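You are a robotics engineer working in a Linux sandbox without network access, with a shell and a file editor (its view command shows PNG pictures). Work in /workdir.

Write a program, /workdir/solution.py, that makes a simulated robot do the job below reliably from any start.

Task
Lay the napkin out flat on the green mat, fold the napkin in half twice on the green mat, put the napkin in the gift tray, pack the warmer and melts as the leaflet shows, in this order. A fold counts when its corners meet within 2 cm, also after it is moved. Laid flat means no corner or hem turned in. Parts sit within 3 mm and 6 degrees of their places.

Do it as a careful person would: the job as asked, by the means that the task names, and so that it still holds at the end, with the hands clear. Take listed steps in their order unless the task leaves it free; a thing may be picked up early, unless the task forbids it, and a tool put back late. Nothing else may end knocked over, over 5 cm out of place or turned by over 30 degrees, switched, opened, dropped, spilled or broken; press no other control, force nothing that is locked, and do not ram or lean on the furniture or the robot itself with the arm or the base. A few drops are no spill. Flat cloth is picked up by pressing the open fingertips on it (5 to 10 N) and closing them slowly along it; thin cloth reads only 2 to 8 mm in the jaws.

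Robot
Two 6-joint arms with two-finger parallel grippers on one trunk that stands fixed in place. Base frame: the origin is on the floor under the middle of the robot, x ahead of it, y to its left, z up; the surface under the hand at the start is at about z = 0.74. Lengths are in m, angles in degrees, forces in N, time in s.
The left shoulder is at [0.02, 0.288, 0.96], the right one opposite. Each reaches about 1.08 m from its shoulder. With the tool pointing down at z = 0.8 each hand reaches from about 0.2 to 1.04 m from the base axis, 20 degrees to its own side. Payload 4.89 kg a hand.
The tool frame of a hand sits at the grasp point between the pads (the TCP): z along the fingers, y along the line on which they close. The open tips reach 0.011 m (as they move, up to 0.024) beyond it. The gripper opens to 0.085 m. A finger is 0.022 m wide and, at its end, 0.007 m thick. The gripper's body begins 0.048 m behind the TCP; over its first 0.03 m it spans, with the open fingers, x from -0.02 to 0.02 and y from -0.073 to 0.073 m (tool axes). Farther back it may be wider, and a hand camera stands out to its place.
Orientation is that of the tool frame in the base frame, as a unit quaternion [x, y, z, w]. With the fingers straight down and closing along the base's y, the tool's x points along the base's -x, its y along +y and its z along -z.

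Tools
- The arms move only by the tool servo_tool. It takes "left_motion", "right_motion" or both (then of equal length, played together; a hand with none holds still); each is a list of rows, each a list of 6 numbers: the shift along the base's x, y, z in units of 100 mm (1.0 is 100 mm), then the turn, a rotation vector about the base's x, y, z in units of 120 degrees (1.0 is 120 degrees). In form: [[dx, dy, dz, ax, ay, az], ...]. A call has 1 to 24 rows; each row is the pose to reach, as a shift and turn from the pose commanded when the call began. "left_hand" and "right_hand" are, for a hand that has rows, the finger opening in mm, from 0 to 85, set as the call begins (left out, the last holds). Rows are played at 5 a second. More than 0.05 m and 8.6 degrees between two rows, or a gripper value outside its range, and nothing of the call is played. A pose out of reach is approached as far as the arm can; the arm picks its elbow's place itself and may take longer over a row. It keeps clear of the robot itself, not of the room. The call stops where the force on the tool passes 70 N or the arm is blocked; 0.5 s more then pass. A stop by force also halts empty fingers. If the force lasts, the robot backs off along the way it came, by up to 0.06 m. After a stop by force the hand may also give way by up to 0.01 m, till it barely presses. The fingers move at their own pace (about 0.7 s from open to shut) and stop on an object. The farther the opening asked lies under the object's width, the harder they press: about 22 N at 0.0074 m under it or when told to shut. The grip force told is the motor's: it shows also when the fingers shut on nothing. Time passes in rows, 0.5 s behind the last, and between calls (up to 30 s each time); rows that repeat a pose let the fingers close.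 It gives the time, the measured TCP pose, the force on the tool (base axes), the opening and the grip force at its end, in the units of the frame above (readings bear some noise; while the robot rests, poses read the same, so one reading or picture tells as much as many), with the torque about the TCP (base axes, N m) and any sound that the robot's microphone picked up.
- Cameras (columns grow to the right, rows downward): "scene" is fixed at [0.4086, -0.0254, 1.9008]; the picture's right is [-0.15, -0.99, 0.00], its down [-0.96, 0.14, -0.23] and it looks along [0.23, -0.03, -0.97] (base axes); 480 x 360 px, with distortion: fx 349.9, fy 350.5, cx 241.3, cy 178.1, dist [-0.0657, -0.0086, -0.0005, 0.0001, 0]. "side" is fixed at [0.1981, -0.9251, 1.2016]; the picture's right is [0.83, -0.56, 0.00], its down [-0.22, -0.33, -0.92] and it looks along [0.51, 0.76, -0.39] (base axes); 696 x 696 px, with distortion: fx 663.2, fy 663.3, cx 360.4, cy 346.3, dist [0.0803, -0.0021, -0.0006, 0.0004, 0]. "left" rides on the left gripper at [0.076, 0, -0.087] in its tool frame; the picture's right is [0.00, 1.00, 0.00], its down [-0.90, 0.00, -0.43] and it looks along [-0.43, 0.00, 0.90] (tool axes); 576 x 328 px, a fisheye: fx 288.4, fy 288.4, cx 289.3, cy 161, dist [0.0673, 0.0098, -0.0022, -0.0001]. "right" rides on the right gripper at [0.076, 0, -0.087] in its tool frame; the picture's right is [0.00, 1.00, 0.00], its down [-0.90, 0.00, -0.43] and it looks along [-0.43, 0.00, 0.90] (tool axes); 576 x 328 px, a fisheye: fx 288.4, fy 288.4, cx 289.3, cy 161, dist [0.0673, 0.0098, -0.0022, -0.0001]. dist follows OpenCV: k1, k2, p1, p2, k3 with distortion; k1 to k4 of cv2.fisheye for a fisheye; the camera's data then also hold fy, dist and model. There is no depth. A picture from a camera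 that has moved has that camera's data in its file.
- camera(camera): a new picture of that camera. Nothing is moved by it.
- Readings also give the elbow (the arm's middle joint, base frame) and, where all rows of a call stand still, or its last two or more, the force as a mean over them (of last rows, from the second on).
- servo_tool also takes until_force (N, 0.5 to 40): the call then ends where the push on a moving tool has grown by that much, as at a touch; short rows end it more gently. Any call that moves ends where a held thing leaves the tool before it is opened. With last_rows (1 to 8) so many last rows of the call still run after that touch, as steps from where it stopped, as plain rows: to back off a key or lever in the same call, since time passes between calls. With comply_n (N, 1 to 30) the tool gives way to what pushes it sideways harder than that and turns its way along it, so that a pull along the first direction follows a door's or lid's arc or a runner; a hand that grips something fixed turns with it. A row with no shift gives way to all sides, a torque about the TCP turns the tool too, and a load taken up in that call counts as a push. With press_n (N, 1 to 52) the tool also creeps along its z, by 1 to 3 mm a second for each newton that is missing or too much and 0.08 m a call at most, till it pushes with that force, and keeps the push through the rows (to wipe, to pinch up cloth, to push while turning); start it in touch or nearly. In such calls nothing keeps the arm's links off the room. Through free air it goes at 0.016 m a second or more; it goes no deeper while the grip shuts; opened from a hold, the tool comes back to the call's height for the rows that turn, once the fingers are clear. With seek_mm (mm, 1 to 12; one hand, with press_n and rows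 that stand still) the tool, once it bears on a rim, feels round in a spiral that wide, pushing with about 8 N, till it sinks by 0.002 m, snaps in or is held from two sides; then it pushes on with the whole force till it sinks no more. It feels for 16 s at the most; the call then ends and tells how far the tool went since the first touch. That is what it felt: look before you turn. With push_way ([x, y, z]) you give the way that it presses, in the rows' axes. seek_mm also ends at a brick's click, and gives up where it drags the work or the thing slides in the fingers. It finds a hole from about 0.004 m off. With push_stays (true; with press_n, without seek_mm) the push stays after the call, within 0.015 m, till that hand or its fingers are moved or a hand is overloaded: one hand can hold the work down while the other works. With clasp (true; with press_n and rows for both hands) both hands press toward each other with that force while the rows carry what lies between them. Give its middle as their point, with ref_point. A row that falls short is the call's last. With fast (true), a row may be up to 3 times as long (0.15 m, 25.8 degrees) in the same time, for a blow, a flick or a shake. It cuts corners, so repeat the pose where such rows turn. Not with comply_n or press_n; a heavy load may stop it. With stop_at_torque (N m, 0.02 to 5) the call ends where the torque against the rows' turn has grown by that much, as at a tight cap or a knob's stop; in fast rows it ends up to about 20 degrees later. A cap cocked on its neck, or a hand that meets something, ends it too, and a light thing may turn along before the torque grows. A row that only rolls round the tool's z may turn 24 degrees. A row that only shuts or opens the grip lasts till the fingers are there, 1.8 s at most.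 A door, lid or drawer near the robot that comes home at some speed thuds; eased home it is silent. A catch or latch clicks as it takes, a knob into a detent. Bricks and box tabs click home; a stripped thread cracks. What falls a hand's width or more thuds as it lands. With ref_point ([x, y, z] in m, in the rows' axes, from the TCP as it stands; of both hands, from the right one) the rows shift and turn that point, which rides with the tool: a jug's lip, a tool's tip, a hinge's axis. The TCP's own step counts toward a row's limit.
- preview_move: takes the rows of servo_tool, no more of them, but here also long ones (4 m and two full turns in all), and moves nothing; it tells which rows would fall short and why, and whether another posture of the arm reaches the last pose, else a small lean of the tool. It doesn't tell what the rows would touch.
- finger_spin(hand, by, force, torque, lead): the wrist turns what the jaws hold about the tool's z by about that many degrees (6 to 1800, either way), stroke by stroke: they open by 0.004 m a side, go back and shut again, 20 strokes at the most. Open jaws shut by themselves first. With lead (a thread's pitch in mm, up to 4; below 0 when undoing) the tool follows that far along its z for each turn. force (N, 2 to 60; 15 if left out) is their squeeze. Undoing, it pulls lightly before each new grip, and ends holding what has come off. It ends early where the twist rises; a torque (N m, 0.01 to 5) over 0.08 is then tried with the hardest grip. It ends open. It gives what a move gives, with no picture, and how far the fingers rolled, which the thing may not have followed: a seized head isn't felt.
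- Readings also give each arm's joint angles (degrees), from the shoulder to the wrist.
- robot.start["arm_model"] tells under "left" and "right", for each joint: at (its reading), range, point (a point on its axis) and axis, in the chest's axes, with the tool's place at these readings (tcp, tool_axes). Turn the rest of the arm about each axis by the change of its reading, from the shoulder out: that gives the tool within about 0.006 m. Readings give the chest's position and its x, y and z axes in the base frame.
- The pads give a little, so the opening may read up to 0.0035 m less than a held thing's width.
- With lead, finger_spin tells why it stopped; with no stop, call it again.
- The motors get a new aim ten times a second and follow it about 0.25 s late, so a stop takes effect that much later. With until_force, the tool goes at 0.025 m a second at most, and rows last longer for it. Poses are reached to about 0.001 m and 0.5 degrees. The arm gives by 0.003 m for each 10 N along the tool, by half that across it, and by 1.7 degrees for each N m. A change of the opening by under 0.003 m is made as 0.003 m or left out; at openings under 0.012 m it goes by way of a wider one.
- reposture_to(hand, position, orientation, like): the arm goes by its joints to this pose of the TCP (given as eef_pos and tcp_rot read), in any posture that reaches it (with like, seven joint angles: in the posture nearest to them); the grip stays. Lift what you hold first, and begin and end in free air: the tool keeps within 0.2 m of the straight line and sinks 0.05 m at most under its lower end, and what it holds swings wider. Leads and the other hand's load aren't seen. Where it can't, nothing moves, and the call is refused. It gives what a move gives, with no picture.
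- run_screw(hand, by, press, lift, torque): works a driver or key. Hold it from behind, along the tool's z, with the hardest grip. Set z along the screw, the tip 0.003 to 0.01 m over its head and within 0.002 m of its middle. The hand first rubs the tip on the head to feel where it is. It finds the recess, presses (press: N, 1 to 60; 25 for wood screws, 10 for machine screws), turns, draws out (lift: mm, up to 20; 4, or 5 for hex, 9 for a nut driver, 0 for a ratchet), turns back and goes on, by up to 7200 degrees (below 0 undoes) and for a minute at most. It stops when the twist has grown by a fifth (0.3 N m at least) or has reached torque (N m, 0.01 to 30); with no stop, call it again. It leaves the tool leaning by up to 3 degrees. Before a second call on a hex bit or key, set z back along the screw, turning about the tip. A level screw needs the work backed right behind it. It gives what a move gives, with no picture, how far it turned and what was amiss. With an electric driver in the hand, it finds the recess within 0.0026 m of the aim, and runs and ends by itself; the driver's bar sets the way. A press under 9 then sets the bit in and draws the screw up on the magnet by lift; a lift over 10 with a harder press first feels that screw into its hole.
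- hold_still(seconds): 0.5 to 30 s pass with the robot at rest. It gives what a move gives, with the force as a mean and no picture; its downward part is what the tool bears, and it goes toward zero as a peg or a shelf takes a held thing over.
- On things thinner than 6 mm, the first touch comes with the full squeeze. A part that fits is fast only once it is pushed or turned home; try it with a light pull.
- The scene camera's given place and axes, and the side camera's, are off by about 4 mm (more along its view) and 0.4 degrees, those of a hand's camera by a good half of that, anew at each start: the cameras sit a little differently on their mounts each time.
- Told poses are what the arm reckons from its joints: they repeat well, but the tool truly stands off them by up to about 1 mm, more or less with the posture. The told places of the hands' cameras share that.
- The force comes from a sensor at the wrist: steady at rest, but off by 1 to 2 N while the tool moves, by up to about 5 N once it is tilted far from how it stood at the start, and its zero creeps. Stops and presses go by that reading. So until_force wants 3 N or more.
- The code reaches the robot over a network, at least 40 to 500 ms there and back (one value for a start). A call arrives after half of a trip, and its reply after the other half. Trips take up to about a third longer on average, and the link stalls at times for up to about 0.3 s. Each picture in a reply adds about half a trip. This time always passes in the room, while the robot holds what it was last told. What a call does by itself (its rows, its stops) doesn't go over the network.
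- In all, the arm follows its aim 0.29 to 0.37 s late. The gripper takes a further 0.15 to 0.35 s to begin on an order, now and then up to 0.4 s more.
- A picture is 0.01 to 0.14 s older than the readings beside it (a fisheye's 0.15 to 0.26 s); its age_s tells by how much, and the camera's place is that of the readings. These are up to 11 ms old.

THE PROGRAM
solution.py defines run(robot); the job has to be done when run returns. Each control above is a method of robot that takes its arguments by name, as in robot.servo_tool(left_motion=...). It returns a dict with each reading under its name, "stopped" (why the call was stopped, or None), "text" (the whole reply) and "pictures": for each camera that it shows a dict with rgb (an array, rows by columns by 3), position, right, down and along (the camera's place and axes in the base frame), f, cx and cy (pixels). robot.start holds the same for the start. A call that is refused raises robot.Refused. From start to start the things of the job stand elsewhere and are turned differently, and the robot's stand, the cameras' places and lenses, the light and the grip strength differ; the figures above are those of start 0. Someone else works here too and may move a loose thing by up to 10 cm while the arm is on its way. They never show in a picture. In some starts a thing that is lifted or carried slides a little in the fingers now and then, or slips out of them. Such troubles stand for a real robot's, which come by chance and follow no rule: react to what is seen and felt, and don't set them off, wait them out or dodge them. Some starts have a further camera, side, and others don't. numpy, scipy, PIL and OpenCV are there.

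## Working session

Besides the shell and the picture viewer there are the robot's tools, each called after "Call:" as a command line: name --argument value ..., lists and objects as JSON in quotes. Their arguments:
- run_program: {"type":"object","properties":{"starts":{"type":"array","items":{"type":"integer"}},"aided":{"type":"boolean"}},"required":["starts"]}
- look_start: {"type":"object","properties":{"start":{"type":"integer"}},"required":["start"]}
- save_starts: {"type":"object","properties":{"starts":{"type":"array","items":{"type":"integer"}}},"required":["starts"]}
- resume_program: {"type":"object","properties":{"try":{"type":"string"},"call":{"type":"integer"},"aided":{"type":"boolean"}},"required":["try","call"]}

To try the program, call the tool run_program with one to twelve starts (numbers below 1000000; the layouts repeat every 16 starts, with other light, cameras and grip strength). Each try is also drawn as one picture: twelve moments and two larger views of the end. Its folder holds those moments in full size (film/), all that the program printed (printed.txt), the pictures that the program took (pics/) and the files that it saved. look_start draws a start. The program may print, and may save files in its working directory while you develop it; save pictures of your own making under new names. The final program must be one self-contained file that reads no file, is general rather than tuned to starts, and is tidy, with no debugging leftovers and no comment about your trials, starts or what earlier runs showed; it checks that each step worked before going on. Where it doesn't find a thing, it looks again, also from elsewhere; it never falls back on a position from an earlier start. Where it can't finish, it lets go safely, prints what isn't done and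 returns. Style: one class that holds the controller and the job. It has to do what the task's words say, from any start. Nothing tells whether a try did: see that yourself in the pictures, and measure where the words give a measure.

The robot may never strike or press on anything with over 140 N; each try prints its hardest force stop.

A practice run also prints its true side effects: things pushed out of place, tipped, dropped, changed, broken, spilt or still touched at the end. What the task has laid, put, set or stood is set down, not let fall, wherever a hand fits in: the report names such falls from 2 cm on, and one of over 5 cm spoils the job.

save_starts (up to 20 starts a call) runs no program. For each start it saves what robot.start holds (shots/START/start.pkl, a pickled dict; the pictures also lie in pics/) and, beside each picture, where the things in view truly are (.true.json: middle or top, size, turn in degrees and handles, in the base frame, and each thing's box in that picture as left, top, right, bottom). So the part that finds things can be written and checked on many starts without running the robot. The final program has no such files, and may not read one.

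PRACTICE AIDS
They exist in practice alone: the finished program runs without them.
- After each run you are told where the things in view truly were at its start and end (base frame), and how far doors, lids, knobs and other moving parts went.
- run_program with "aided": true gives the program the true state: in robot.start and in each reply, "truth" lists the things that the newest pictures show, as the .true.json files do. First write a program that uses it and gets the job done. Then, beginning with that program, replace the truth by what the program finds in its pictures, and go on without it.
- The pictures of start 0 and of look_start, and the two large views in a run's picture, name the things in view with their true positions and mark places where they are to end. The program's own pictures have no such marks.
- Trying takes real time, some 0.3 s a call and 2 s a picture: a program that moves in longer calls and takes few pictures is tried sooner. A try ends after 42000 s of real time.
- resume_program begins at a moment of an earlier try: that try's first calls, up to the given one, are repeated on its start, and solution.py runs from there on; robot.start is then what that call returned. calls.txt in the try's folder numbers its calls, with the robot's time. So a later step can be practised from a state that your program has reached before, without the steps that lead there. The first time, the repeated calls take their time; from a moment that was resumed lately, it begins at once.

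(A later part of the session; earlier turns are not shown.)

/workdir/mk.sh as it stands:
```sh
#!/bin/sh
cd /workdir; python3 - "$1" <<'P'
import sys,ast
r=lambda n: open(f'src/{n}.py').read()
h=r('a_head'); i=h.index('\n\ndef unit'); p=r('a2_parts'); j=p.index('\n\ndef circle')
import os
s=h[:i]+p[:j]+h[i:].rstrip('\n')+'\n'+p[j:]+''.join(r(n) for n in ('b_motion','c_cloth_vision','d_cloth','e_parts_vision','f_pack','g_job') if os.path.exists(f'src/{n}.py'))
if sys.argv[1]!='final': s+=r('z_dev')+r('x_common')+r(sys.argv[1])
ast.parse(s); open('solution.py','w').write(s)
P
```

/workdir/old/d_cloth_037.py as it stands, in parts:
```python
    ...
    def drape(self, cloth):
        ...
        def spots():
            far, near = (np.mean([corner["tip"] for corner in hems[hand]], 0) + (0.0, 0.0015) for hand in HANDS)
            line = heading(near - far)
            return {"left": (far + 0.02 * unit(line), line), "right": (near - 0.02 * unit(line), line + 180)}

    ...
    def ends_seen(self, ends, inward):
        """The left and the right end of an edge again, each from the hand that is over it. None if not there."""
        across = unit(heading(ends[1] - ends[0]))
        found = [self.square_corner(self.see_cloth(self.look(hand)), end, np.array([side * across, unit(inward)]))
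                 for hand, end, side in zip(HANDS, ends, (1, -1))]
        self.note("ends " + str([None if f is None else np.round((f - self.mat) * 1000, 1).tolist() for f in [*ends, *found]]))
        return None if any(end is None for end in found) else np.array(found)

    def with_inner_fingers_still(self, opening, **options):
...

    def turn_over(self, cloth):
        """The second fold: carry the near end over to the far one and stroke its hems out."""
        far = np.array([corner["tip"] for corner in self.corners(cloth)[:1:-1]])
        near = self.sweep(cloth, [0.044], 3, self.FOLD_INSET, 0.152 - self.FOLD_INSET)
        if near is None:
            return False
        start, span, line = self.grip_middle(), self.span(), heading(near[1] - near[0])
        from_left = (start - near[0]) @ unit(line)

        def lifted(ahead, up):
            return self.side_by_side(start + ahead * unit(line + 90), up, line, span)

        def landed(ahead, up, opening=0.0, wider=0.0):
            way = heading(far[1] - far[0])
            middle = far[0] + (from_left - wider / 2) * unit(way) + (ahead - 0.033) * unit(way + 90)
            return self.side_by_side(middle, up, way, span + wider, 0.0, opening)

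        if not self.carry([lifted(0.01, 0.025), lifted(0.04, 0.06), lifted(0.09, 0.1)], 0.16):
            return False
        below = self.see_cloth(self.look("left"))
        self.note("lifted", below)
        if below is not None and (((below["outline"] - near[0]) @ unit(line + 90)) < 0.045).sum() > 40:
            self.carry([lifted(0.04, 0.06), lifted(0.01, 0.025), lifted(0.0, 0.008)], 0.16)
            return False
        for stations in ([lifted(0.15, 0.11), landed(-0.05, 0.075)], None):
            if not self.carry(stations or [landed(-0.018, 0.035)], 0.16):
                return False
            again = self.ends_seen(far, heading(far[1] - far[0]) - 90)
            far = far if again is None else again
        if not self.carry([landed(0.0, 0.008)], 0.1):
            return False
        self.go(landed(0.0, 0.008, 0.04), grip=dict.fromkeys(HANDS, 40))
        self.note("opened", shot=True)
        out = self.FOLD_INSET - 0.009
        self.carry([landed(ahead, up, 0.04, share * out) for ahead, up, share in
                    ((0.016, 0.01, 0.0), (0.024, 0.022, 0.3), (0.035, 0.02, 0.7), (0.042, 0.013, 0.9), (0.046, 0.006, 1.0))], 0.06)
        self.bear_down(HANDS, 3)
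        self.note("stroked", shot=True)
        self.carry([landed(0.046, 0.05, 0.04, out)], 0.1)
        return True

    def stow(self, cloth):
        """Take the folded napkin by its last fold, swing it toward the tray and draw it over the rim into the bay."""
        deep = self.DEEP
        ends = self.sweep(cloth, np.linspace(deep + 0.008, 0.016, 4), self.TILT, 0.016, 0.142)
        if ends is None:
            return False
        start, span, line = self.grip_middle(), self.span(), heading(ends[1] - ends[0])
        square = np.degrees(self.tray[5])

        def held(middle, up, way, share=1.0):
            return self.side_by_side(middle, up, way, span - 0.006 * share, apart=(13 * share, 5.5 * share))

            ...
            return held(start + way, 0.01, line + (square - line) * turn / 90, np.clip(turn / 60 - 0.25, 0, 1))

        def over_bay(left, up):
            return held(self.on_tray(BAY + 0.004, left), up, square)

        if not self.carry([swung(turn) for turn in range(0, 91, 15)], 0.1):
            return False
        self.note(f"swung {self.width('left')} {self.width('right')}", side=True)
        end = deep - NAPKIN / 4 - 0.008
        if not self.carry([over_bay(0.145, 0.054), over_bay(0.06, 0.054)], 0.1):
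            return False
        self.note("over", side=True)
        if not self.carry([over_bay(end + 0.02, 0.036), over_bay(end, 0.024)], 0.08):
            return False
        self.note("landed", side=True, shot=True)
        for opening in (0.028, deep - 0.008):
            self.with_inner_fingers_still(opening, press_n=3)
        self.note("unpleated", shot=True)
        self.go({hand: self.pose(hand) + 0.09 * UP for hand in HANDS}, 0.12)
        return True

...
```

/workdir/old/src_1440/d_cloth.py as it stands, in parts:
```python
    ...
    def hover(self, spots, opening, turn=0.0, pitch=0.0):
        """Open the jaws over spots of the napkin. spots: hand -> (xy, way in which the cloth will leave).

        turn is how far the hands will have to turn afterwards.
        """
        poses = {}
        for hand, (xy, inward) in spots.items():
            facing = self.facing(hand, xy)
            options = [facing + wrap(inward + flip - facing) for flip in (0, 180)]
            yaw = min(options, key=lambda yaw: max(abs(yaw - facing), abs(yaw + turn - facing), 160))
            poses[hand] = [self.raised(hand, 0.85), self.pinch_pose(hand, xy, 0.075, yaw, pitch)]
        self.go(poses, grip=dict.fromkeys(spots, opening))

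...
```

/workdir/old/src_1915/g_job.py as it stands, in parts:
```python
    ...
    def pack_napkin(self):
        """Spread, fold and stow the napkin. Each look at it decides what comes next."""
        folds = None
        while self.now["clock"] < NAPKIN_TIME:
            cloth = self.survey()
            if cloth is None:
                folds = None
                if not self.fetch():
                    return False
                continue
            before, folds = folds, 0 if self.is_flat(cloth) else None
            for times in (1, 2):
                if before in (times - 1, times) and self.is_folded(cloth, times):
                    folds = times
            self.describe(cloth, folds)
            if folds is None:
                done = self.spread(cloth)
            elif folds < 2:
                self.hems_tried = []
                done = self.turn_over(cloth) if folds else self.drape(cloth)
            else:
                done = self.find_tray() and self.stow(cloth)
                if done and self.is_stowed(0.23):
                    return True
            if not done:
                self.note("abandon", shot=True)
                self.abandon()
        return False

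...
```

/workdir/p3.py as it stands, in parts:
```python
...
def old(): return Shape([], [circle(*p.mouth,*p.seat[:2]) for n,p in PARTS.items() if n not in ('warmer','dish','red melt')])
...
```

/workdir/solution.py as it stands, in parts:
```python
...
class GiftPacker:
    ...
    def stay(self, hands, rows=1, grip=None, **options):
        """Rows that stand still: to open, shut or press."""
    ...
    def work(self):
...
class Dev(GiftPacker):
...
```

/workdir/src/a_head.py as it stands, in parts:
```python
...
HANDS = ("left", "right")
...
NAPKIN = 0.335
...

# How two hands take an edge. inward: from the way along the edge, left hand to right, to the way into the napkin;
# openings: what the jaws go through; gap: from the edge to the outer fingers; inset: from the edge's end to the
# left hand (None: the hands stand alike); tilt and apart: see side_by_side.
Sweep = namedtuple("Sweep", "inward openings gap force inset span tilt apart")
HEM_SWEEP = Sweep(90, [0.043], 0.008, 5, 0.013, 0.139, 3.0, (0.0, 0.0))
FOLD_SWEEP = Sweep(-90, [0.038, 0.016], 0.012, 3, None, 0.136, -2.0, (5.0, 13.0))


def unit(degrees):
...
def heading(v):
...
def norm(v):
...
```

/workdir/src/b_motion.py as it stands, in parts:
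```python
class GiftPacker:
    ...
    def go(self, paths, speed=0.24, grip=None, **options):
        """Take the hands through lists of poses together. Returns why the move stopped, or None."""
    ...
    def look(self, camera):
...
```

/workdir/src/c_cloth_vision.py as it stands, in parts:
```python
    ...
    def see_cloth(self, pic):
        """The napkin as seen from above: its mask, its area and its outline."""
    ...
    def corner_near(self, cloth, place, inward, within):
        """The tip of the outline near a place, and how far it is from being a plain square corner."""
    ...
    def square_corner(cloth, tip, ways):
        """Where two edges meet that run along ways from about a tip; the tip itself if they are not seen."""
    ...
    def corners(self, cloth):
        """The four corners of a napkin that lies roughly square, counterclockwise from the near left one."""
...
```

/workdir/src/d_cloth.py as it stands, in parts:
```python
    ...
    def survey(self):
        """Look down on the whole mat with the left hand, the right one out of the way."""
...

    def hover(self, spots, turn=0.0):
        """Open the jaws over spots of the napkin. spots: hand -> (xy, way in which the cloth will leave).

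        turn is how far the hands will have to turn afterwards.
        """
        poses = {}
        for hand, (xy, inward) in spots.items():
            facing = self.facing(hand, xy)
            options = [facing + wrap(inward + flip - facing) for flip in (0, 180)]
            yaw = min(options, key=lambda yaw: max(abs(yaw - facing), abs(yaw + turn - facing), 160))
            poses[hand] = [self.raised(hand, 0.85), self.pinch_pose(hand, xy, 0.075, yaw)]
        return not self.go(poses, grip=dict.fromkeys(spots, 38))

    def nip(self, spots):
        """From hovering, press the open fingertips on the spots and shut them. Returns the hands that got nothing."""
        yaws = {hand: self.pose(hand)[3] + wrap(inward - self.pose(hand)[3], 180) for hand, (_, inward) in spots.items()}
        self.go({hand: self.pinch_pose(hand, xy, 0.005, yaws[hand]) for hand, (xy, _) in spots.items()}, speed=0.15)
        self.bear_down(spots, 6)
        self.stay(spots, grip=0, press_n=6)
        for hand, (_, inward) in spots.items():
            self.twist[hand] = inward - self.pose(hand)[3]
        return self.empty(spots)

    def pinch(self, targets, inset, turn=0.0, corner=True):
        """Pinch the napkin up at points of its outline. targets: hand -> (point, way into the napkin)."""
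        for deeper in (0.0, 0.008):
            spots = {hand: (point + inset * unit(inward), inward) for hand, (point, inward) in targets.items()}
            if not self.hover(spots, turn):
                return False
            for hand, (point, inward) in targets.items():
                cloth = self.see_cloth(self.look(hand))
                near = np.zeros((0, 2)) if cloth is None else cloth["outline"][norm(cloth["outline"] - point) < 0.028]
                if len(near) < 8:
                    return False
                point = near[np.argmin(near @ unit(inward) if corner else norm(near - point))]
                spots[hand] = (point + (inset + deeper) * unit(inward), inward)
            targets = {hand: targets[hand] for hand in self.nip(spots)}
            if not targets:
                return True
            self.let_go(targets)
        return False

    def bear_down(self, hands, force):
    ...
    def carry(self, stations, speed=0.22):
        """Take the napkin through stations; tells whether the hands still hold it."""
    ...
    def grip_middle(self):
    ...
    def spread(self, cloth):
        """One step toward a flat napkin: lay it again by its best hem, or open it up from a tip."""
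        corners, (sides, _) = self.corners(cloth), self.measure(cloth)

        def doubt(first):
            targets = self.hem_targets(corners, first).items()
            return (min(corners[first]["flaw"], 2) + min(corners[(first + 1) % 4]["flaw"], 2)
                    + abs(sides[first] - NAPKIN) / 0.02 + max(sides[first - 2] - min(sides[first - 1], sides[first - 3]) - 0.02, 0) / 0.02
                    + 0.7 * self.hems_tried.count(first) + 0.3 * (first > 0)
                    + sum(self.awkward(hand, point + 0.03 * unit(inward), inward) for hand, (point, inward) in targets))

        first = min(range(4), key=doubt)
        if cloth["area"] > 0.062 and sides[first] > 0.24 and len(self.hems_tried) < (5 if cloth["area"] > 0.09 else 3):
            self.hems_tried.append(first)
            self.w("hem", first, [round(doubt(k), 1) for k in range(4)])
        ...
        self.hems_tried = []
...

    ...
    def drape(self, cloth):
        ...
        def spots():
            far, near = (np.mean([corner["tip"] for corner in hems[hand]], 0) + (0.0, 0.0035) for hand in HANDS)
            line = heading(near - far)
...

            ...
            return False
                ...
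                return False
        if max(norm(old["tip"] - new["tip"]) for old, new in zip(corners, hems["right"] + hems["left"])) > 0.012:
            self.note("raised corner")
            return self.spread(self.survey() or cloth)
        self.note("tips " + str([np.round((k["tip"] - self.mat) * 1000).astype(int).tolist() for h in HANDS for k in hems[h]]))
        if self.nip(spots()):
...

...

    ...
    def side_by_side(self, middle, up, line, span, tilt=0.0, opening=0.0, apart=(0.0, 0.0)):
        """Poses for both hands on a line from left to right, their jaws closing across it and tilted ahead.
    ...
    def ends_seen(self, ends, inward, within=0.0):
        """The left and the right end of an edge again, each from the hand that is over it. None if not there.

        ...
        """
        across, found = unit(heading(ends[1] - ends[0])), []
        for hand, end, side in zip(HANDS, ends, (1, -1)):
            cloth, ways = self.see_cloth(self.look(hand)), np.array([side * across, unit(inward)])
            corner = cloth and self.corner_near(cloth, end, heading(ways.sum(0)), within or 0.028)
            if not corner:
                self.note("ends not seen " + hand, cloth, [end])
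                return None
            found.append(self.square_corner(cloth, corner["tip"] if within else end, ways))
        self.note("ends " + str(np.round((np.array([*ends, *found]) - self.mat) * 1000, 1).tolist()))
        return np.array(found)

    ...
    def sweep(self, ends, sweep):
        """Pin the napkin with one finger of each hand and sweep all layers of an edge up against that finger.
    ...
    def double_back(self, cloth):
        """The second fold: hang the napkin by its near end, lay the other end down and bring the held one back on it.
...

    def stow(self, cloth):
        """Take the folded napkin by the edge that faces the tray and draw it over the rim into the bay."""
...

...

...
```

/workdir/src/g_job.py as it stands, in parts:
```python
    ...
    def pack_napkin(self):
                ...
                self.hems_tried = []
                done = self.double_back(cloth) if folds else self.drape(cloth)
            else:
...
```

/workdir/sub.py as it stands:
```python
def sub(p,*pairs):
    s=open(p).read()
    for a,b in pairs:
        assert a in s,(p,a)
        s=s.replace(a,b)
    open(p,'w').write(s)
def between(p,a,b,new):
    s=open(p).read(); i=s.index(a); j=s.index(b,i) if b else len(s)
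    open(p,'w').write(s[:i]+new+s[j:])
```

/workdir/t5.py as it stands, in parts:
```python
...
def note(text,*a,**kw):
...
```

```bash
cd /workdir; cp src/d_cloth.py old/d_cloth_049_slay.py; cp src/a_head.py old/a_head_049.py; cp old/d_cloth_037.py src/d_cloth.py
python3 - <<'E'
from sub import sub
sub('src/a_head.py',
('''
# How two hands take an edge. inward: from the way along the edge, left hand to right, to the way into the napkin;
# openings: what the jaws go through; gap: from the edge to the outer fingers; inset: from the edge's end to the
# left hand (None: the hands stand alike); tilt and apart: see side_by_side.
Sweep = namedtuple("Sweep", "inward openings gap force inset span tilt apart")
HEM_SWEEP = Sweep(90, [0.043], 0.008, 5, 0.013, 0.139, 3.0, (0.0, 0.0))
FOLD_SWEEP = Sweep(-90, [0.038, 0.016], 0.012, 3, None, 0.136, -2.0, (5.0, 13.0))
''','''HEM_HELD = 0.035       # how much of the hem is in the jaws for the second fold
FOLD_HELD = 0.062      # how much of the last fold is in the jaws on the way to the tray
'''))
sub('src/g_job.py',('self.double_back(cloth)','self.turn_over(cloth)'))
s=open('src/d_cloth.py').read()
i=s.index('    def turn_over'); j=s.index('    def stow')
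s=s[:i]+'''    def turn_over(self, cloth):
        """The second fold: carry the near end over to the far one, taut and low, and brush its hems out."""
        far = np.array([corner["tip"] for corner in self.corners(cloth)[:1:-1]])
        near = self.sweep(cloth, [0.044], 3, 0.018, 0.134)
        if near is None:
            return False
        start, span, line = self.grip_middle(), self.span(), heading(near[1] - near[0])
        from_left = (start - near[0]) @ unit(line)

        def lifted(ahead, up):
            return self.side_by_side(start + ahead * unit(line + 90), up, line, span)

        def landed(ahead, up, opening=0.0, wider=0.0):
            way = heading(far[1] - far[0])
            middle = far[0] + from_left * unit(way) + (ahead - HEM_HELD) * unit(way + 90)
            return self.side_by_side(middle, up, way, span + wider, 0.0, opening)

        if not self.carry([lifted(0.01, 0.025), lifted(0.04, 0.06), lifted(0.09, 0.095)], 0.16):
            return False
        below = self.see_cloth(self.look("left"))
        self.note("lifted", below)
        if below is not None and (((below["outline"] - near[0]) @ unit(line + 90)) < 0.045).sum() > 40:
            self.carry([lifted(0.04, 0.06), lifted(0.01, 0.025), lifted(0.0, 0.008)], 0.16)
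            return False
        for stations in ([(-0.12, 0.09), (-0.07, 0.055)], [(-0.042, 0.03), (-0.02, 0.016)]):
            if not self.carry([landed(*station) for station in stations], 0.12):
                return False
            again = self.ends_seen(far, heading(far[1] - far[0]) - 90)
            far = far if again is None else again
        if not self.carry([landed(0.0, self.LAND)], 0.06):
            return False
        self.note("down", shot=True)
        self.go(landed(0.0, self.LAND, 0.044), grip=dict.fromkeys(HANDS, 44))
        self.note("opened", shot=True)
        for behind, wider in self.PASSES:
            if behind > 0.01:
                self.carry([landed(behind, 0.032, 0.044, wider)], 0.15)
            self.go({hand: [landed(ahead, up, 0.044, wider)[hand] for ahead, up in ((behind, 0.007), (0.055, 0.005))]
                     for hand in HANDS}, 0.06)
            self.bear_down(HANDS, 3)
            self.go(landed(0.055, 0.032, 0.044, wider), 0.12)
            self.note("brushed", shot=True)
        return True

'''.replace('self.carry([landed(behind, 0.032, 0.044, wider)], 0.15)','self.go(landed(behind, 0.032, 0.044, wider), 0.15)')+s[j:]
open('src/d_cloth.py','w').write(s)
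sub('src/d_cloth.py',
('(0.0, 0.0015) for hand','(0.0, 0.0035) for hand'),
('''        self.note("tips "''','''        if max(norm(old["tip"] - new["tip"]) for old, new in zip(corners, hems["right"] + hems["left"])) > 0.012:
            self.note("raised corner")
            return self.spread(self.survey() or cloth)
        self.note("tips "'''),
('''        across = unit(heading(ends[1] - ends[0]))
        found = [self.square_corner(self.see_cloth(self.look(hand)), end, np.array([side * across, unit(inward)]))
                 for hand, end, side in zip(HANDS, ends, (1, -1))]
        self.note("ends " + str([None if f is None else np.round((f - self.mat) * 1000, 1).tolist() for f in [*ends, *found]]))
        return None if any(end is None for end in found) else np.array(found)
''','''        across, found = unit(heading(ends[1] - ends[0])), []
        for hand, end, side in zip(HANDS, ends, (1, -1)):
            cloth, ways = self.see_cloth(self.look(hand)), np.array([side * across, unit(inward)])
            if not (cloth and self.corner_near(cloth, end, heading(ways.sum(0)), 0.028)):
                self.note("ends None " + hand, cloth, [end])
                return None
            found.append(self.square_corner(cloth, end, ways))
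        self.note("ends " + str(np.round((np.array([*ends, *found]) - self.mat) * 1000, 1).tolist()))
        return np.array(found)
'''),
('''                    + abs(sides[first] - NAPKIN) / 0.02 + max(sides[first - 2] - min(sides[first - 1], sides[first - 3]) - 0.02, 0) / 0.02
                    + 0.7 * self.hems_tried.count(first) + 0.3 * (first > 0)
''','''                    + abs(sides[first] - NAPKIN) / 0.03 + (3.0, 0.0, 1.0, 1.5)[first] + 0.7 * self.hems_tried.count(first)
'''),
('(5 if cloth["area"] > 0.09 else 3)','(4 if cloth["area"] > 0.1 else 3)'),
('''        deep = self.DEEP
        ends = self.sweep(cloth, np.linspace(deep + 0.008, 0.016, 4), self.TILT, 0.016, 0.142)''','''        ends = self.sweep(cloth, np.linspace(FOLD_HELD + 0.008, 0.016, 4), 2.3, 0.016, 0.142)'''),
('end = deep - NAPKIN','end = FOLD_HELD - NAPKIN'),
('(0.028, deep - 0.008)','(0.028, FOLD_HELD - 0.008)'))
E
grep -hE "hem [0-9] \[" runs/049_*/log.txt runs/037_*/log.txt | cut -d']' -f2- | head -50; grep -n -B6 "abandon" runs/049_start78/log.txt runs/037_start67/log.txt| cut -c1-250 | grep -vE "look" | head -50; sed -n 300,335p src/d_cloth.py
```

```text
 hem 1 [np.float64(2.9), np.float64(1.9), np.float64(1.6), np.float64(4.4)]
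 hem 2 [np.float64(2.1), np.float64(1.4), np.float64(1.9), np.float64(1.9)]
 hem 0 [np.float64(2.7), np.float64(3.5), np.float64(7.7), np.float64(8.1)]
 hem 0 [np.float64(3.5), np.float64(8.2), np.float64(10.1), np.float64(6.4)]
 hem 0 [np.float64(3.5), np.float64(3.1), np.float64(6.3), np.float64(5.5)]
 hem 1 [np.float64(4.0), np.float64(2.8), np.float64(2.4), np.float64(4.4)]
 hem 2 [np.float64(3.5), np.float64(2.7), np.float64(1.9), np.float64(1.7)]
 hem 0 [np.float64(2.8), np.float64(3.2), np.float64(4.9), np.float64(4.8)]
 hem 0 [np.float64(4.0), np.float64(4.1), np.float64(5.3), np.float64(5.0)]
 hem 0 [np.float64(3.8), np.float64(3.8), np.float64(5.2), np.float64(4.1)]
 hem 3 [np.float64(4.0), np.float64(4.2), np.float64(4.9), np.float64(4.4)]
 hem 0 [np.float64(2.0), np.float64(1.4), np.float64(3.2), np.float64(3.6)]
 hem 3 [np.float64(4.9), np.float64(6.8), np.float64(5.7), np.float64(4.2)]
 hem 3 [np.float64(3.3), np.float64(3.9), np.float64(3.0), np.float64(2.3)]
 hem 1 [np.float64(2.7), np.float64(2.0), np.float64(2.9), np.float64(5.1)]
 hem 0 [np.float64(2.1), np.float64(4.2), np.float64(3.6), np.float64(1.7)]
 hem 3 [np.float64(2.5), np.float64(4.4), np.float64(3.3), np.float64(2.2)]
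 hem 0 [np.float64(1.9), np.float64(1.6), np.float64(3.7), np.float64(3.4)]
 hem 1 [np.float64(2.2), np.float64(2.0), np.float64(3.7), np.float64(3.7)]
 hem 0 [np.float64(2.7), np.float64(2.2), np.float64(4.6), np.float64(6.2)]
 hem 1 [np.float64(2.1), np.float64(2.4), np.float64(4.8), np.float64(5.3)]
 hem 1 [np.float64(3.3), np.float64(3.7), np.float64(4.5), np.float64(4.9)]
 hem 0 [np.float64(3.8), np.float64(4.1), np.float64(4.8), np.float64(4.4)]
 hem 0 [np.float64(4.2), np.float64(4.6), np.float64(4.9), np.float64(5.4)]
 hem 0 [np.float64(2.6), np.float64(2.6), np.float64(5.0), np.float64(4.6)]
 hem 1 [np.float64(2.0), np.float64(2.4), np.float64(4.5), np.float64(4.0)]
 hem 2 [np.float64(2.2), np.float64(1.3), np.float64(1.8), np.float64(2.4)]
 hem 0 [np.float64(2.1), np.float64(4.7), np.float64(4.3), np.float64(2.0)]
 hem 0 [np.float64(4.2), np.float64(4.0), np.float64(5.3), np.float64(4.8)]
 hem 0 [np.float64(4.6), np.float64(4.0), np.float64(4.8), np.float64(4.0)]
 hem 1 [np.float64(4.7), np.float64(4.9), np.float64(5.1), np.float64(4.4)]
 hem 3 [np.float64(4.9), np.float64(5.2), np.float64(4.9), np.float64(4.8)]
 hem 1 [np.float64(2.1), np.float64(1.7), np.float64(4.6), np.float64(6.6)]
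 hem 1 [np.float64(3.7), np.float64(3.8), np.float64(4.6), np.float64(5.3)]
 hem 0 [np.float64(3.0), np.float64(3.3), np.float64(3.5), np.float64(4.9)]
 hem 1 [np.float64(3.4), np.float64(2.4), np.float64(9.4), np.float64(11.4)]
 hem 1 [np.float64(4.1), np.float64(2.2), np.float64(3.1), np.float64(4.5)]
 hem 2 [np.float64(2.7), np.float64(1.8), np.float64(2.2), np.float64(3.3)]
 hem 1 [np.float64(1.4), np.float64(1.9), np.float64(3.5), np.float64(3.2)]
 hem 0 [np.float64(1.6), np.float64(2.2), np.float64(4.2), np.float64(3.1)]
 hem 3 [np.float64(2.0), np.float64(3.8), np.float64(3.4), np.float64(2.6)]
runs/049_start78/log.txt-184-[3135s c301.7]    servo_tool {'press_n': 6, 'left_motion': 1, 'left_hand': 0.0}  |l [0.7893, 0.1164, 0.7644][-44.0, 0.0, -0.0] F[-2.1, 0.4, 5.9] w0.0 g1.1
runs/049_start78/log.txt-185-[3145s c302.7]    servo_tool {'left_motion': 1}  |l [0.7893, 0.1164, 0.7644][-44.0, 0.0, -0.0] F[-2.0, 0.6, 6.0] w0.0 g0.9
runs/049_start78/log.txt-186-[3163s c304.7]    servo_tool {'left_motion': 1, 'left_hand': 36.0}  |l [0.7891, 0.1164, 0.7646][-44.0, 0.0, 0.0] F[0.0, 0.1, -0.2] w0.0361 g0.0
runs/049_start78/log.txt-187-[3177s c306.1]    servo_tool {'left_motion': 3}  |l [0.7886, 0.1164, 0.8471][-44.0, 0.0, 0.0] F[-0.4, 0.4, 0.4] w0.0361 g0.0
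runs/049_start78/log.txt:190:[3185s c306.1] N13 abandon  TRUE open 0.92 top 0.758 [[-188, -133, 18], [107, -162, 7], [124, 167, 1], [-211, 174, 1]]
--
runs/037_start67/log.txt-173-[3224s c284.7]    servo_tool {'press_n': 6, 'left_motion': 1, 'left_hand': 0.0}  |l [0.7418, -0.0162, 0.7653][-46.0, 0.0, -0.0] F[-1.8, 0.6, 5.5] w0.0 g0.3
runs/037_start67/log.txt-174-[3236s c285.7]    servo_tool {'left_motion': 1}  |l [0.7418, -0.0162, 0.7653][-46.0, 0.0, -0.0] F[-1.8, 0.6, 5.5] w0.0 g0.5
runs/037_start67/log.txt-175-[3255s c287.6]    servo_tool {'left_motion': 1, 'left_hand': 36.0}  |l [0.7418, -0.0162, 0.7655][-46.0, -0.0, -0.0] F[-0.4, 0.1, 0.0] w0.0359 g0.1
runs/037_start67/log.txt-176-[3273s c288.9]    servo_tool {'left_motion': 3}  |l [0.7414, -0.0162, 0.8465][-46.0, -0.0, -0.0] F[-0.3, -0.1, -0.3] w0.0359 g0.0
runs/037_start67/log.txt:179:[3281s c288.9] N15 abandon  TRUE open 0.77 top 0.76 [[-207, -121, 9], [-184, 131, 20], [110, 41, 2], [114, -149, 6]]
--
runs/037_start67/log.txt-197-[3620s c319.3]    servo_tool {'press_n': 6, 'left_motion': 3}  |l [0.74, 0.1881, 0.7642][-144.0, 0.0, -0.0] F[-0.7, -1.0, 7.8] w0.0385 g0.1
runs/037_start67/log.txt-198-[3652s c321.6]    servo_tool {'press_n': 6, 'left_motion': 1, 'left_hand': 0.0}  |l [0.7401, 0.1887, 0.7661][-144.0, -0.0, -0.0] F[-0.6, -1.0, 6.1] w0.0011 g35.8
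runs/037_start67/log.txt-199-[3683s c323.8]    servo_tool {'left_motion': 1, 'left_hand': 36.0}  |l [0.7398, 0.1885, 0.7652][-144.0, -0.0, -0.0] F[-0.3, -0.3, 0.1] w0.0359 g0.1
runs/037_start67/log.txt-200-[3701s c325.1]    servo_tool {'left_motion': 3}  |l [0.7397, 0.1883, 0.8481][-144.0, -0.0, -0.0] F[0.2, 0.0, 0.0] w0.0359 g0.1
runs/037_start67/log.txt:203:[3709s c325.1] N17 abandon  TRUE open 0.76 top 0.769 [[-217, -120, 6], [-178, 132, 29], [102, 51, 5], [116, -136, 6]]
--
runs/037_start67/log.txt-237-[4241s c392.2]    servo_tool {'press_n': 6, 'left_motion': 1, 'left_hand': 0.0}  |l [0.5207, 0.1195, 0.7654][9.0, 0.0, 0.0] F[-1.1, -0.1, 5.3] w0.0019 g6.8
runs/037_start67/log.txt-238-[4266s c395.4]    servo_tool {'left_motion': 12}  |l [0.5469, 0.056, 1.2308][9.0, -0.0, -0.0] F[-0.4, -0.5, -0.7] w0.0011 g4.5
runs/037_start67/log.txt-239-[4284s c398.0]    servo_tool {'left_motion': 15} STOP stopped in row 10 (left hand): the held thing left the tool; the commanded pose is now the measured one |l [0.4449, 0.0309, 1.2311][-61.0, -0.0, 0.0] F[-0.4, -0.6, 0.1
runs/037_start67/log.txt-240-[4284s c398.0]       TEXT stopped in row 10 (left hand): the held thing left the tool; the commanded pose is now the measured one
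runs/037_start67/log.txt:243:[4290s c398.0] N22 abandon  TRUE open 0.21 top 0.808 [[-174, -93, 1], [-126, -39, 0], [-239, -44, 1], [-283, -46, -32]]
--
runs/037_start67/log.txt-295-[5322s c500.4]    servo_tool {'press_n': 6, 'right_motion': 3}  |r [0.6205, 0.0835, 0.7644][-12.0, 0.0, 0.0] F[-2.1, -0.1, 5.7] w0.0385 g0.9
runs/037_start67/log.txt-296-[5346s c502.4]    servo_tool {'press_n': 6, 'right_motion': 1, 'right_hand': 0.0}  |r [0.6213, 0.0838, 0.7661][-12.0, 0.0, 0.0] F[0.1, 1.7, 6.4] w0.0063 g25.2
runs/037_start67/log.txt-297-[5366s c503.9]    servo_tool {'left_motion': 11, 'right_motion': 11} STOP stopped in row 4 (right hand): the held thing left the tool; the commanded pose is now the measured one |l [0.7497, 0.3067, 0.8759][-77.0, 0.0, 0.0
runs/037_start67/log.txt-298-[5366s c503.9]       TEXT stopped in row 4 (right hand): the held thing left the tool; the commanded pose is now the measured one
runs/037_start67/log.txt:301:[5373s c503.9] N29 abandon  TRUE open 0.36 top 0.86 [[96, 240, 111], [-44, 20, 14], [46, -177, 1], [18, -30, 0]]
            line = heading(near - far)
            return {"left": (far + 0.02 * unit(line), line), "right": (near - 0.02 * unit(line), line + 180)}

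        if not self.hover(spots()):
            return False
        for hand in HANDS:
            seen = self.see_cloth(self.look(hand))
            hems[hand] = [seen and self.corner_near(seen, corner["tip"], corner["inward"], 0.025) for corner in hems[hand]]
            if not all(hems[hand]):
                return False
        if max(norm(old["tip"] - new["tip"]) for old, new in zip(corners, hems["right"] + hems["left"])) > 0.012:
            self.note("raised corner")
            return self.spread(self.survey() or cloth)
        self.note("tips " + str([np.round((k["tip"] - self.mat) * 1000).astype(int).tolist() for h in HANDS for k in hems[h]]))
        if self.nip(spots()):
            return False
        start, span = self.grip_middle(), self.span() + 0.004
        goal = self.on_mat(-0.025, np.interp(self.mat[1], [0.15, 0.25], [-0.1, -0.13]))

        def at(origin, left, up, wide=None):
            return self.abreast(origin + (0.0, left), up, -90, wide or span, splay=90)

        if not self.carry([at(start, 0.0, 0.06, self.span()), at(start, 0.0, 0.19), at(goal, 0.215, 0.19)], 0.15):
            return False
        span = self.tauten(lambda wide: at(goal, 0.215, 0.19, wide), span, span + 0.016, 0.004)
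        self.note(f"hang {span}", side=True)
        if span is None or not self.carry([at(goal, 0.205, 0.16), at(goal, 0.135, 0.135), at(goal, 0.09, 0.1),
                                           at(goal, 0.0, 0.011)], 0.14):
            return False
        self.stay(HANDS, grip=24)
        self.carry([at(goal, -0.04, 0.009), at(goal, -0.045, 0.09)], 0.12)
        return True

    def side_by_side(self, middle, up, line, span, tilt=0.0, opening=0.0, apart=(0.0, 0.0)):
        """Poses for both hands on a line from left to right, their jaws closing across it and tilted ahead.
```

```bash
cd /workdir; python3 - <<'E'
from sub import sub
sub('src/d_cloth.py',
('def hover(self, spots, turn=0.0):','def hover(self, spots, turn=0.0, opening=38):'),
('grip=dict.fromkeys(spots, 38))','grip=dict.fromkeys(spots, opening))'),
('def nip(self, spots):','def nip(self, spots, force=6):'),
('''        self.bear_down(spots, 6)
        self.stay(spots, grip=0, press_n=6)''','''        self.bear_down(spots, force)
        self.stay(spots, grip=0, press_n=force)'''),
('for deeper in (0.0, 0.008):','for deeper, opening, force in ((0.0, 38, 6), (0.008, 47, 9)):'),
('if not self.hover(spots, turn):','if not self.hover(spots, turn, opening):'),
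('for hand in self.nip(spots)}','for hand in self.nip(spots, force)}'))
E
cat > src/run31.py <<'E'
def run(robot):
    c=Dev(robot); c.fits=[]; c.CAP=4200; c.LAND=0.014; c.PASSES=[(0.006,0.0),(0.016,0.012),(0.016,0.012)]
    try: c.work()
    except TimeoutError: print('cap')
E
./mk.sh run31; cat t9.py | head -70; python3 -m pyflakes solution.py 2>&1 | head
```

```text
import sys,os,numpy as np,fake,importlib.util
sp=importlib.util.spec_from_file_location('s','/workdir/solution.py'); S=importlib.util.module_from_spec(sp); sp.loader.exec_module(S)
os.makedirs('/tmp/f',exist_ok=True); os.chdir('/tmp/f')
M=np.array([.648,.148]); u=S.unit
FLAT=[[-.21,.18],[-.21,-.15],[.12,-.15],[.12,.18]]; HALF=[[-.19,.05],[-.19,-.112],[.145,-.112],[.145,.05]]
for j in map(int,sys.argv[1:]):
    os.chdir('/workdir'); f=fake.Fake(8,None); os.chdir('/tmp/f'); o=f.servo_tool
    def st(o=o,**a):
        n=o(**a)
        for h in S.HANDS:
            if h+'_hand' in a: n[h+'_grasp_force']=20*(a[h+'_hand']<1)
        return n
    f.servo_tool=st
    c=S.Dev(f); c.mat=M; c.fits=[]; S.variant(c,j); way=np.interp(M[1],[.1,.3],c.WAYS)
    Q=[np.array([-0.09,-0.08])+0.118*u(way+135+90*k) for k in range(4)]
    def poly():
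        L=open('log.txt').read()
        if ' laid' in L: return Q
        if ' swept' in L: return [[-.05,.05],[-.05,-.112],[.145,-.112],[.145,.05]]
        return HALF if ' tips' in L else FLAT
    f.pics=lambda s,cam: fake.render(s,cam,poly(),M)
    c.tray=S.state_at([*c.on_mat(-0.066,-0.355),0.0]); c.find_tray=lambda: True; c.is_stowed=lambda w: True
    S.NAPKIN_TIME=200; print(c.pack_napkin())
    os.system("grep -E 'VAR| N[0-9]|SHORT' log.txt | sed 's/TRUE.*//' | cut -c1-190")
python3.13: No module named pyflakes
```

```bash
cd /workdir; sed -i 's/S.variant(c,j); way=np.interp(M\[1\],\[.1,.3\],c.WAYS)/c.LAND=0.014; c.PASSES=[(0.006,0.0),(0.016,0.012)]/; s/Q=\[np.array.*/Q=[[-.02,.05],[-.02,-.112],[.145,-.112],[.145,.05]]/; s/if '"' laid'"' in L/if '"' brushed'"' in L/' t9.py; timeout 250 python3 t9.py 0; grep -A22 "N[0-9]* down" /tmp/f/log.txt | grep servo | cut -c1-220
```

```text
[0s c1.5] N1 SEEN 0 0.2 0.1 0.2 0.2 [326 327 326 327] 0.003 area 0.1091 
[0s c4.6] N2 tips [[116, -148], [118, 178], [-209, 178], [-209, -147]]  
[0s c14.8] N3 hang 0.3062508620678266  
[0s c23.6] N4 SEEN 1 0.2 0.1 0.1 0.1 [156 333 162 332] 0.003 area 0.0544 
[1s c26.9] N5 ends [[-189.5, 47.0], [-189.5, -109.0], [-189.5, 50.0], [-189.5, -112.0]]  
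[1s c31.7] N6 swept 0.002 0.002  
[1s c33.6] N7 lifted area 0.0229 
[1s c35.5] N8 ends [[142.0, 50.0], [143.5, -112.0], [143.3, 50.2], [143.7, -111.8]]  
[1s c37.0] N9 ends [[143.3, 50.2], [143.7, -111.8], [143.5, 50.1], [143.7, -111.8]]  
[1s c38.3] N10 down  
[1s c39.2] N11 opened  
[1s c43.5] N12 brushed  
[1s c49.1] N13 brushed  
[1s c52.6] N14 SEEN 2 0.1 0.2 0.1 0.1 [162 162 162 161] 0.003 area 0.0268 
[2s c55.9] N15 ends [[-18.5, 50.0], [-18.5, -112.0], [-18.5, 50.0], [-18.5, -112.0]]  
[2s c63.4] N16 swept 0.002 0.002  
[2s c67.7] N17 swung 0.002 0.002  
[2s c70.4] N18 over  
[2s c72.5] N19 landed  
[2s c74.3] N20 unpleated  
True
[1s c39.2]    servo_tool {'left_motion': 1, 'left_hand': 44.0, 'right_motion': 1, 'right_hand': 44.0}  |l [0.7565, 0.18, 0.7764][-90.0, -0.0, -0.0] F[0, 0, 0] w0.044 g0 |r [0.7567, 0.046, 0.7764][90.0, 0.0, 0.0] F[0, 0, 
[1s c41.1]    servo_tool {'left_motion': 6, 'right_motion': 6}  |l [0.8115, 0.1801, 0.7674][-90.0, -0.0, -0.0] F[0, 0, 0] w0.044 g0 |r [0.8117, 0.0461, 0.7674][90.0, 0.0, 0.0] F[0, 0, 0] w0.044 g0
[1s c42.4]    servo_tool {'press_n': 3, 'left_motion': 3, 'right_motion': 3}  |l [0.8115, 0.1801, 0.7674][-90.0, -0.0, -0.0] F[0, 0, 3] w0.044 g0 |r [0.8117, 0.0461, 0.7674][90.0, 0.0, 0.0] F[0, 0, 3] w0.044 g0
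[1s c43.5]    servo_tool {'left_motion': 2, 'right_motion': 2}  |l [0.8115, 0.1801, 0.7944][-90.0, -0.0, -0.0] F[0, 0, 0] w0.044 g0 |r [0.8117, 0.0461, 0.7944][90.0, 0.0, 0.0] F[0, 0, 0] w0.044 g0
[1s c44.6]    servo_tool {'left_motion': 2, 'right_motion': 2}  |l [0.7725, 0.186, 0.7944][-90.0, -0.0, -0.0] F[0, 0, 0] w0.044 g0 |r [0.7727, 0.04, 0.7944][90.0, 0.0, 0.0] F[0, 0, 0] w0.044 g0
[1s c46.7]    servo_tool {'left_motion': 7, 'right_motion': 7}  |l [0.8115, 0.1861, 0.7674][-90.0, -0.0, -0.0] F[0, 0, 0] w0.044 g0 |r [0.8117, 0.0401, 0.7674][90.0, 0.0, 0.0] F[0, 0, 0] w0.044 g0
[1s c48.0]    servo_tool {'press_n': 3, 'left_motion': 3, 'right_motion': 3}  |l [0.8115, 0.1861, 0.7674][-90.0, -0.0, -0.0] F[0, 0, 3] w0.044 g0 |r [0.8117, 0.0401, 0.7674][90.0, 0.0, 0.0] F[0, 0, 3] w0.044 g0
[1s c49.1]    servo_tool {'left_motion': 2, 'right_motion': 2}  |l [0.8115, 0.1861, 0.7944][-90.0, -0.0, -0.0] F[0, 0, 0] w0.044 g0 |r [0.8117, 0.0401, 0.7944][90.0, 0.0, 0.0] F[0, 0, 0] w0.044 g0
[1s c52.6]    servo_tool {'left_motion': 14, 'left_hand': 85.0, 'right_motion': 14, 'right_hand': 85.0}  |l [0.538, 0.168, 1.17][0.0, 0.0, -0.0] F[0, 0, 0] w0.085 g0 |r [0.478, -0.292, 1.0][0.0, 0.0, -0.0] F[0, 0, 0] w0.
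[1s c55.9]    servo_tool {'left_motion': 13, 'left_hand': 70.0, 'right_motion': 13, 'right_hand': 70.0}  |l [0.6558, 0.182, 0.8082][-90.0, 2.0, -0.0] F[0, 0, 0] w0.07 g0 |r [0.6558, 0.04, 0.8082][90.0, 2.0, 0.0] F[0, 0, 
```

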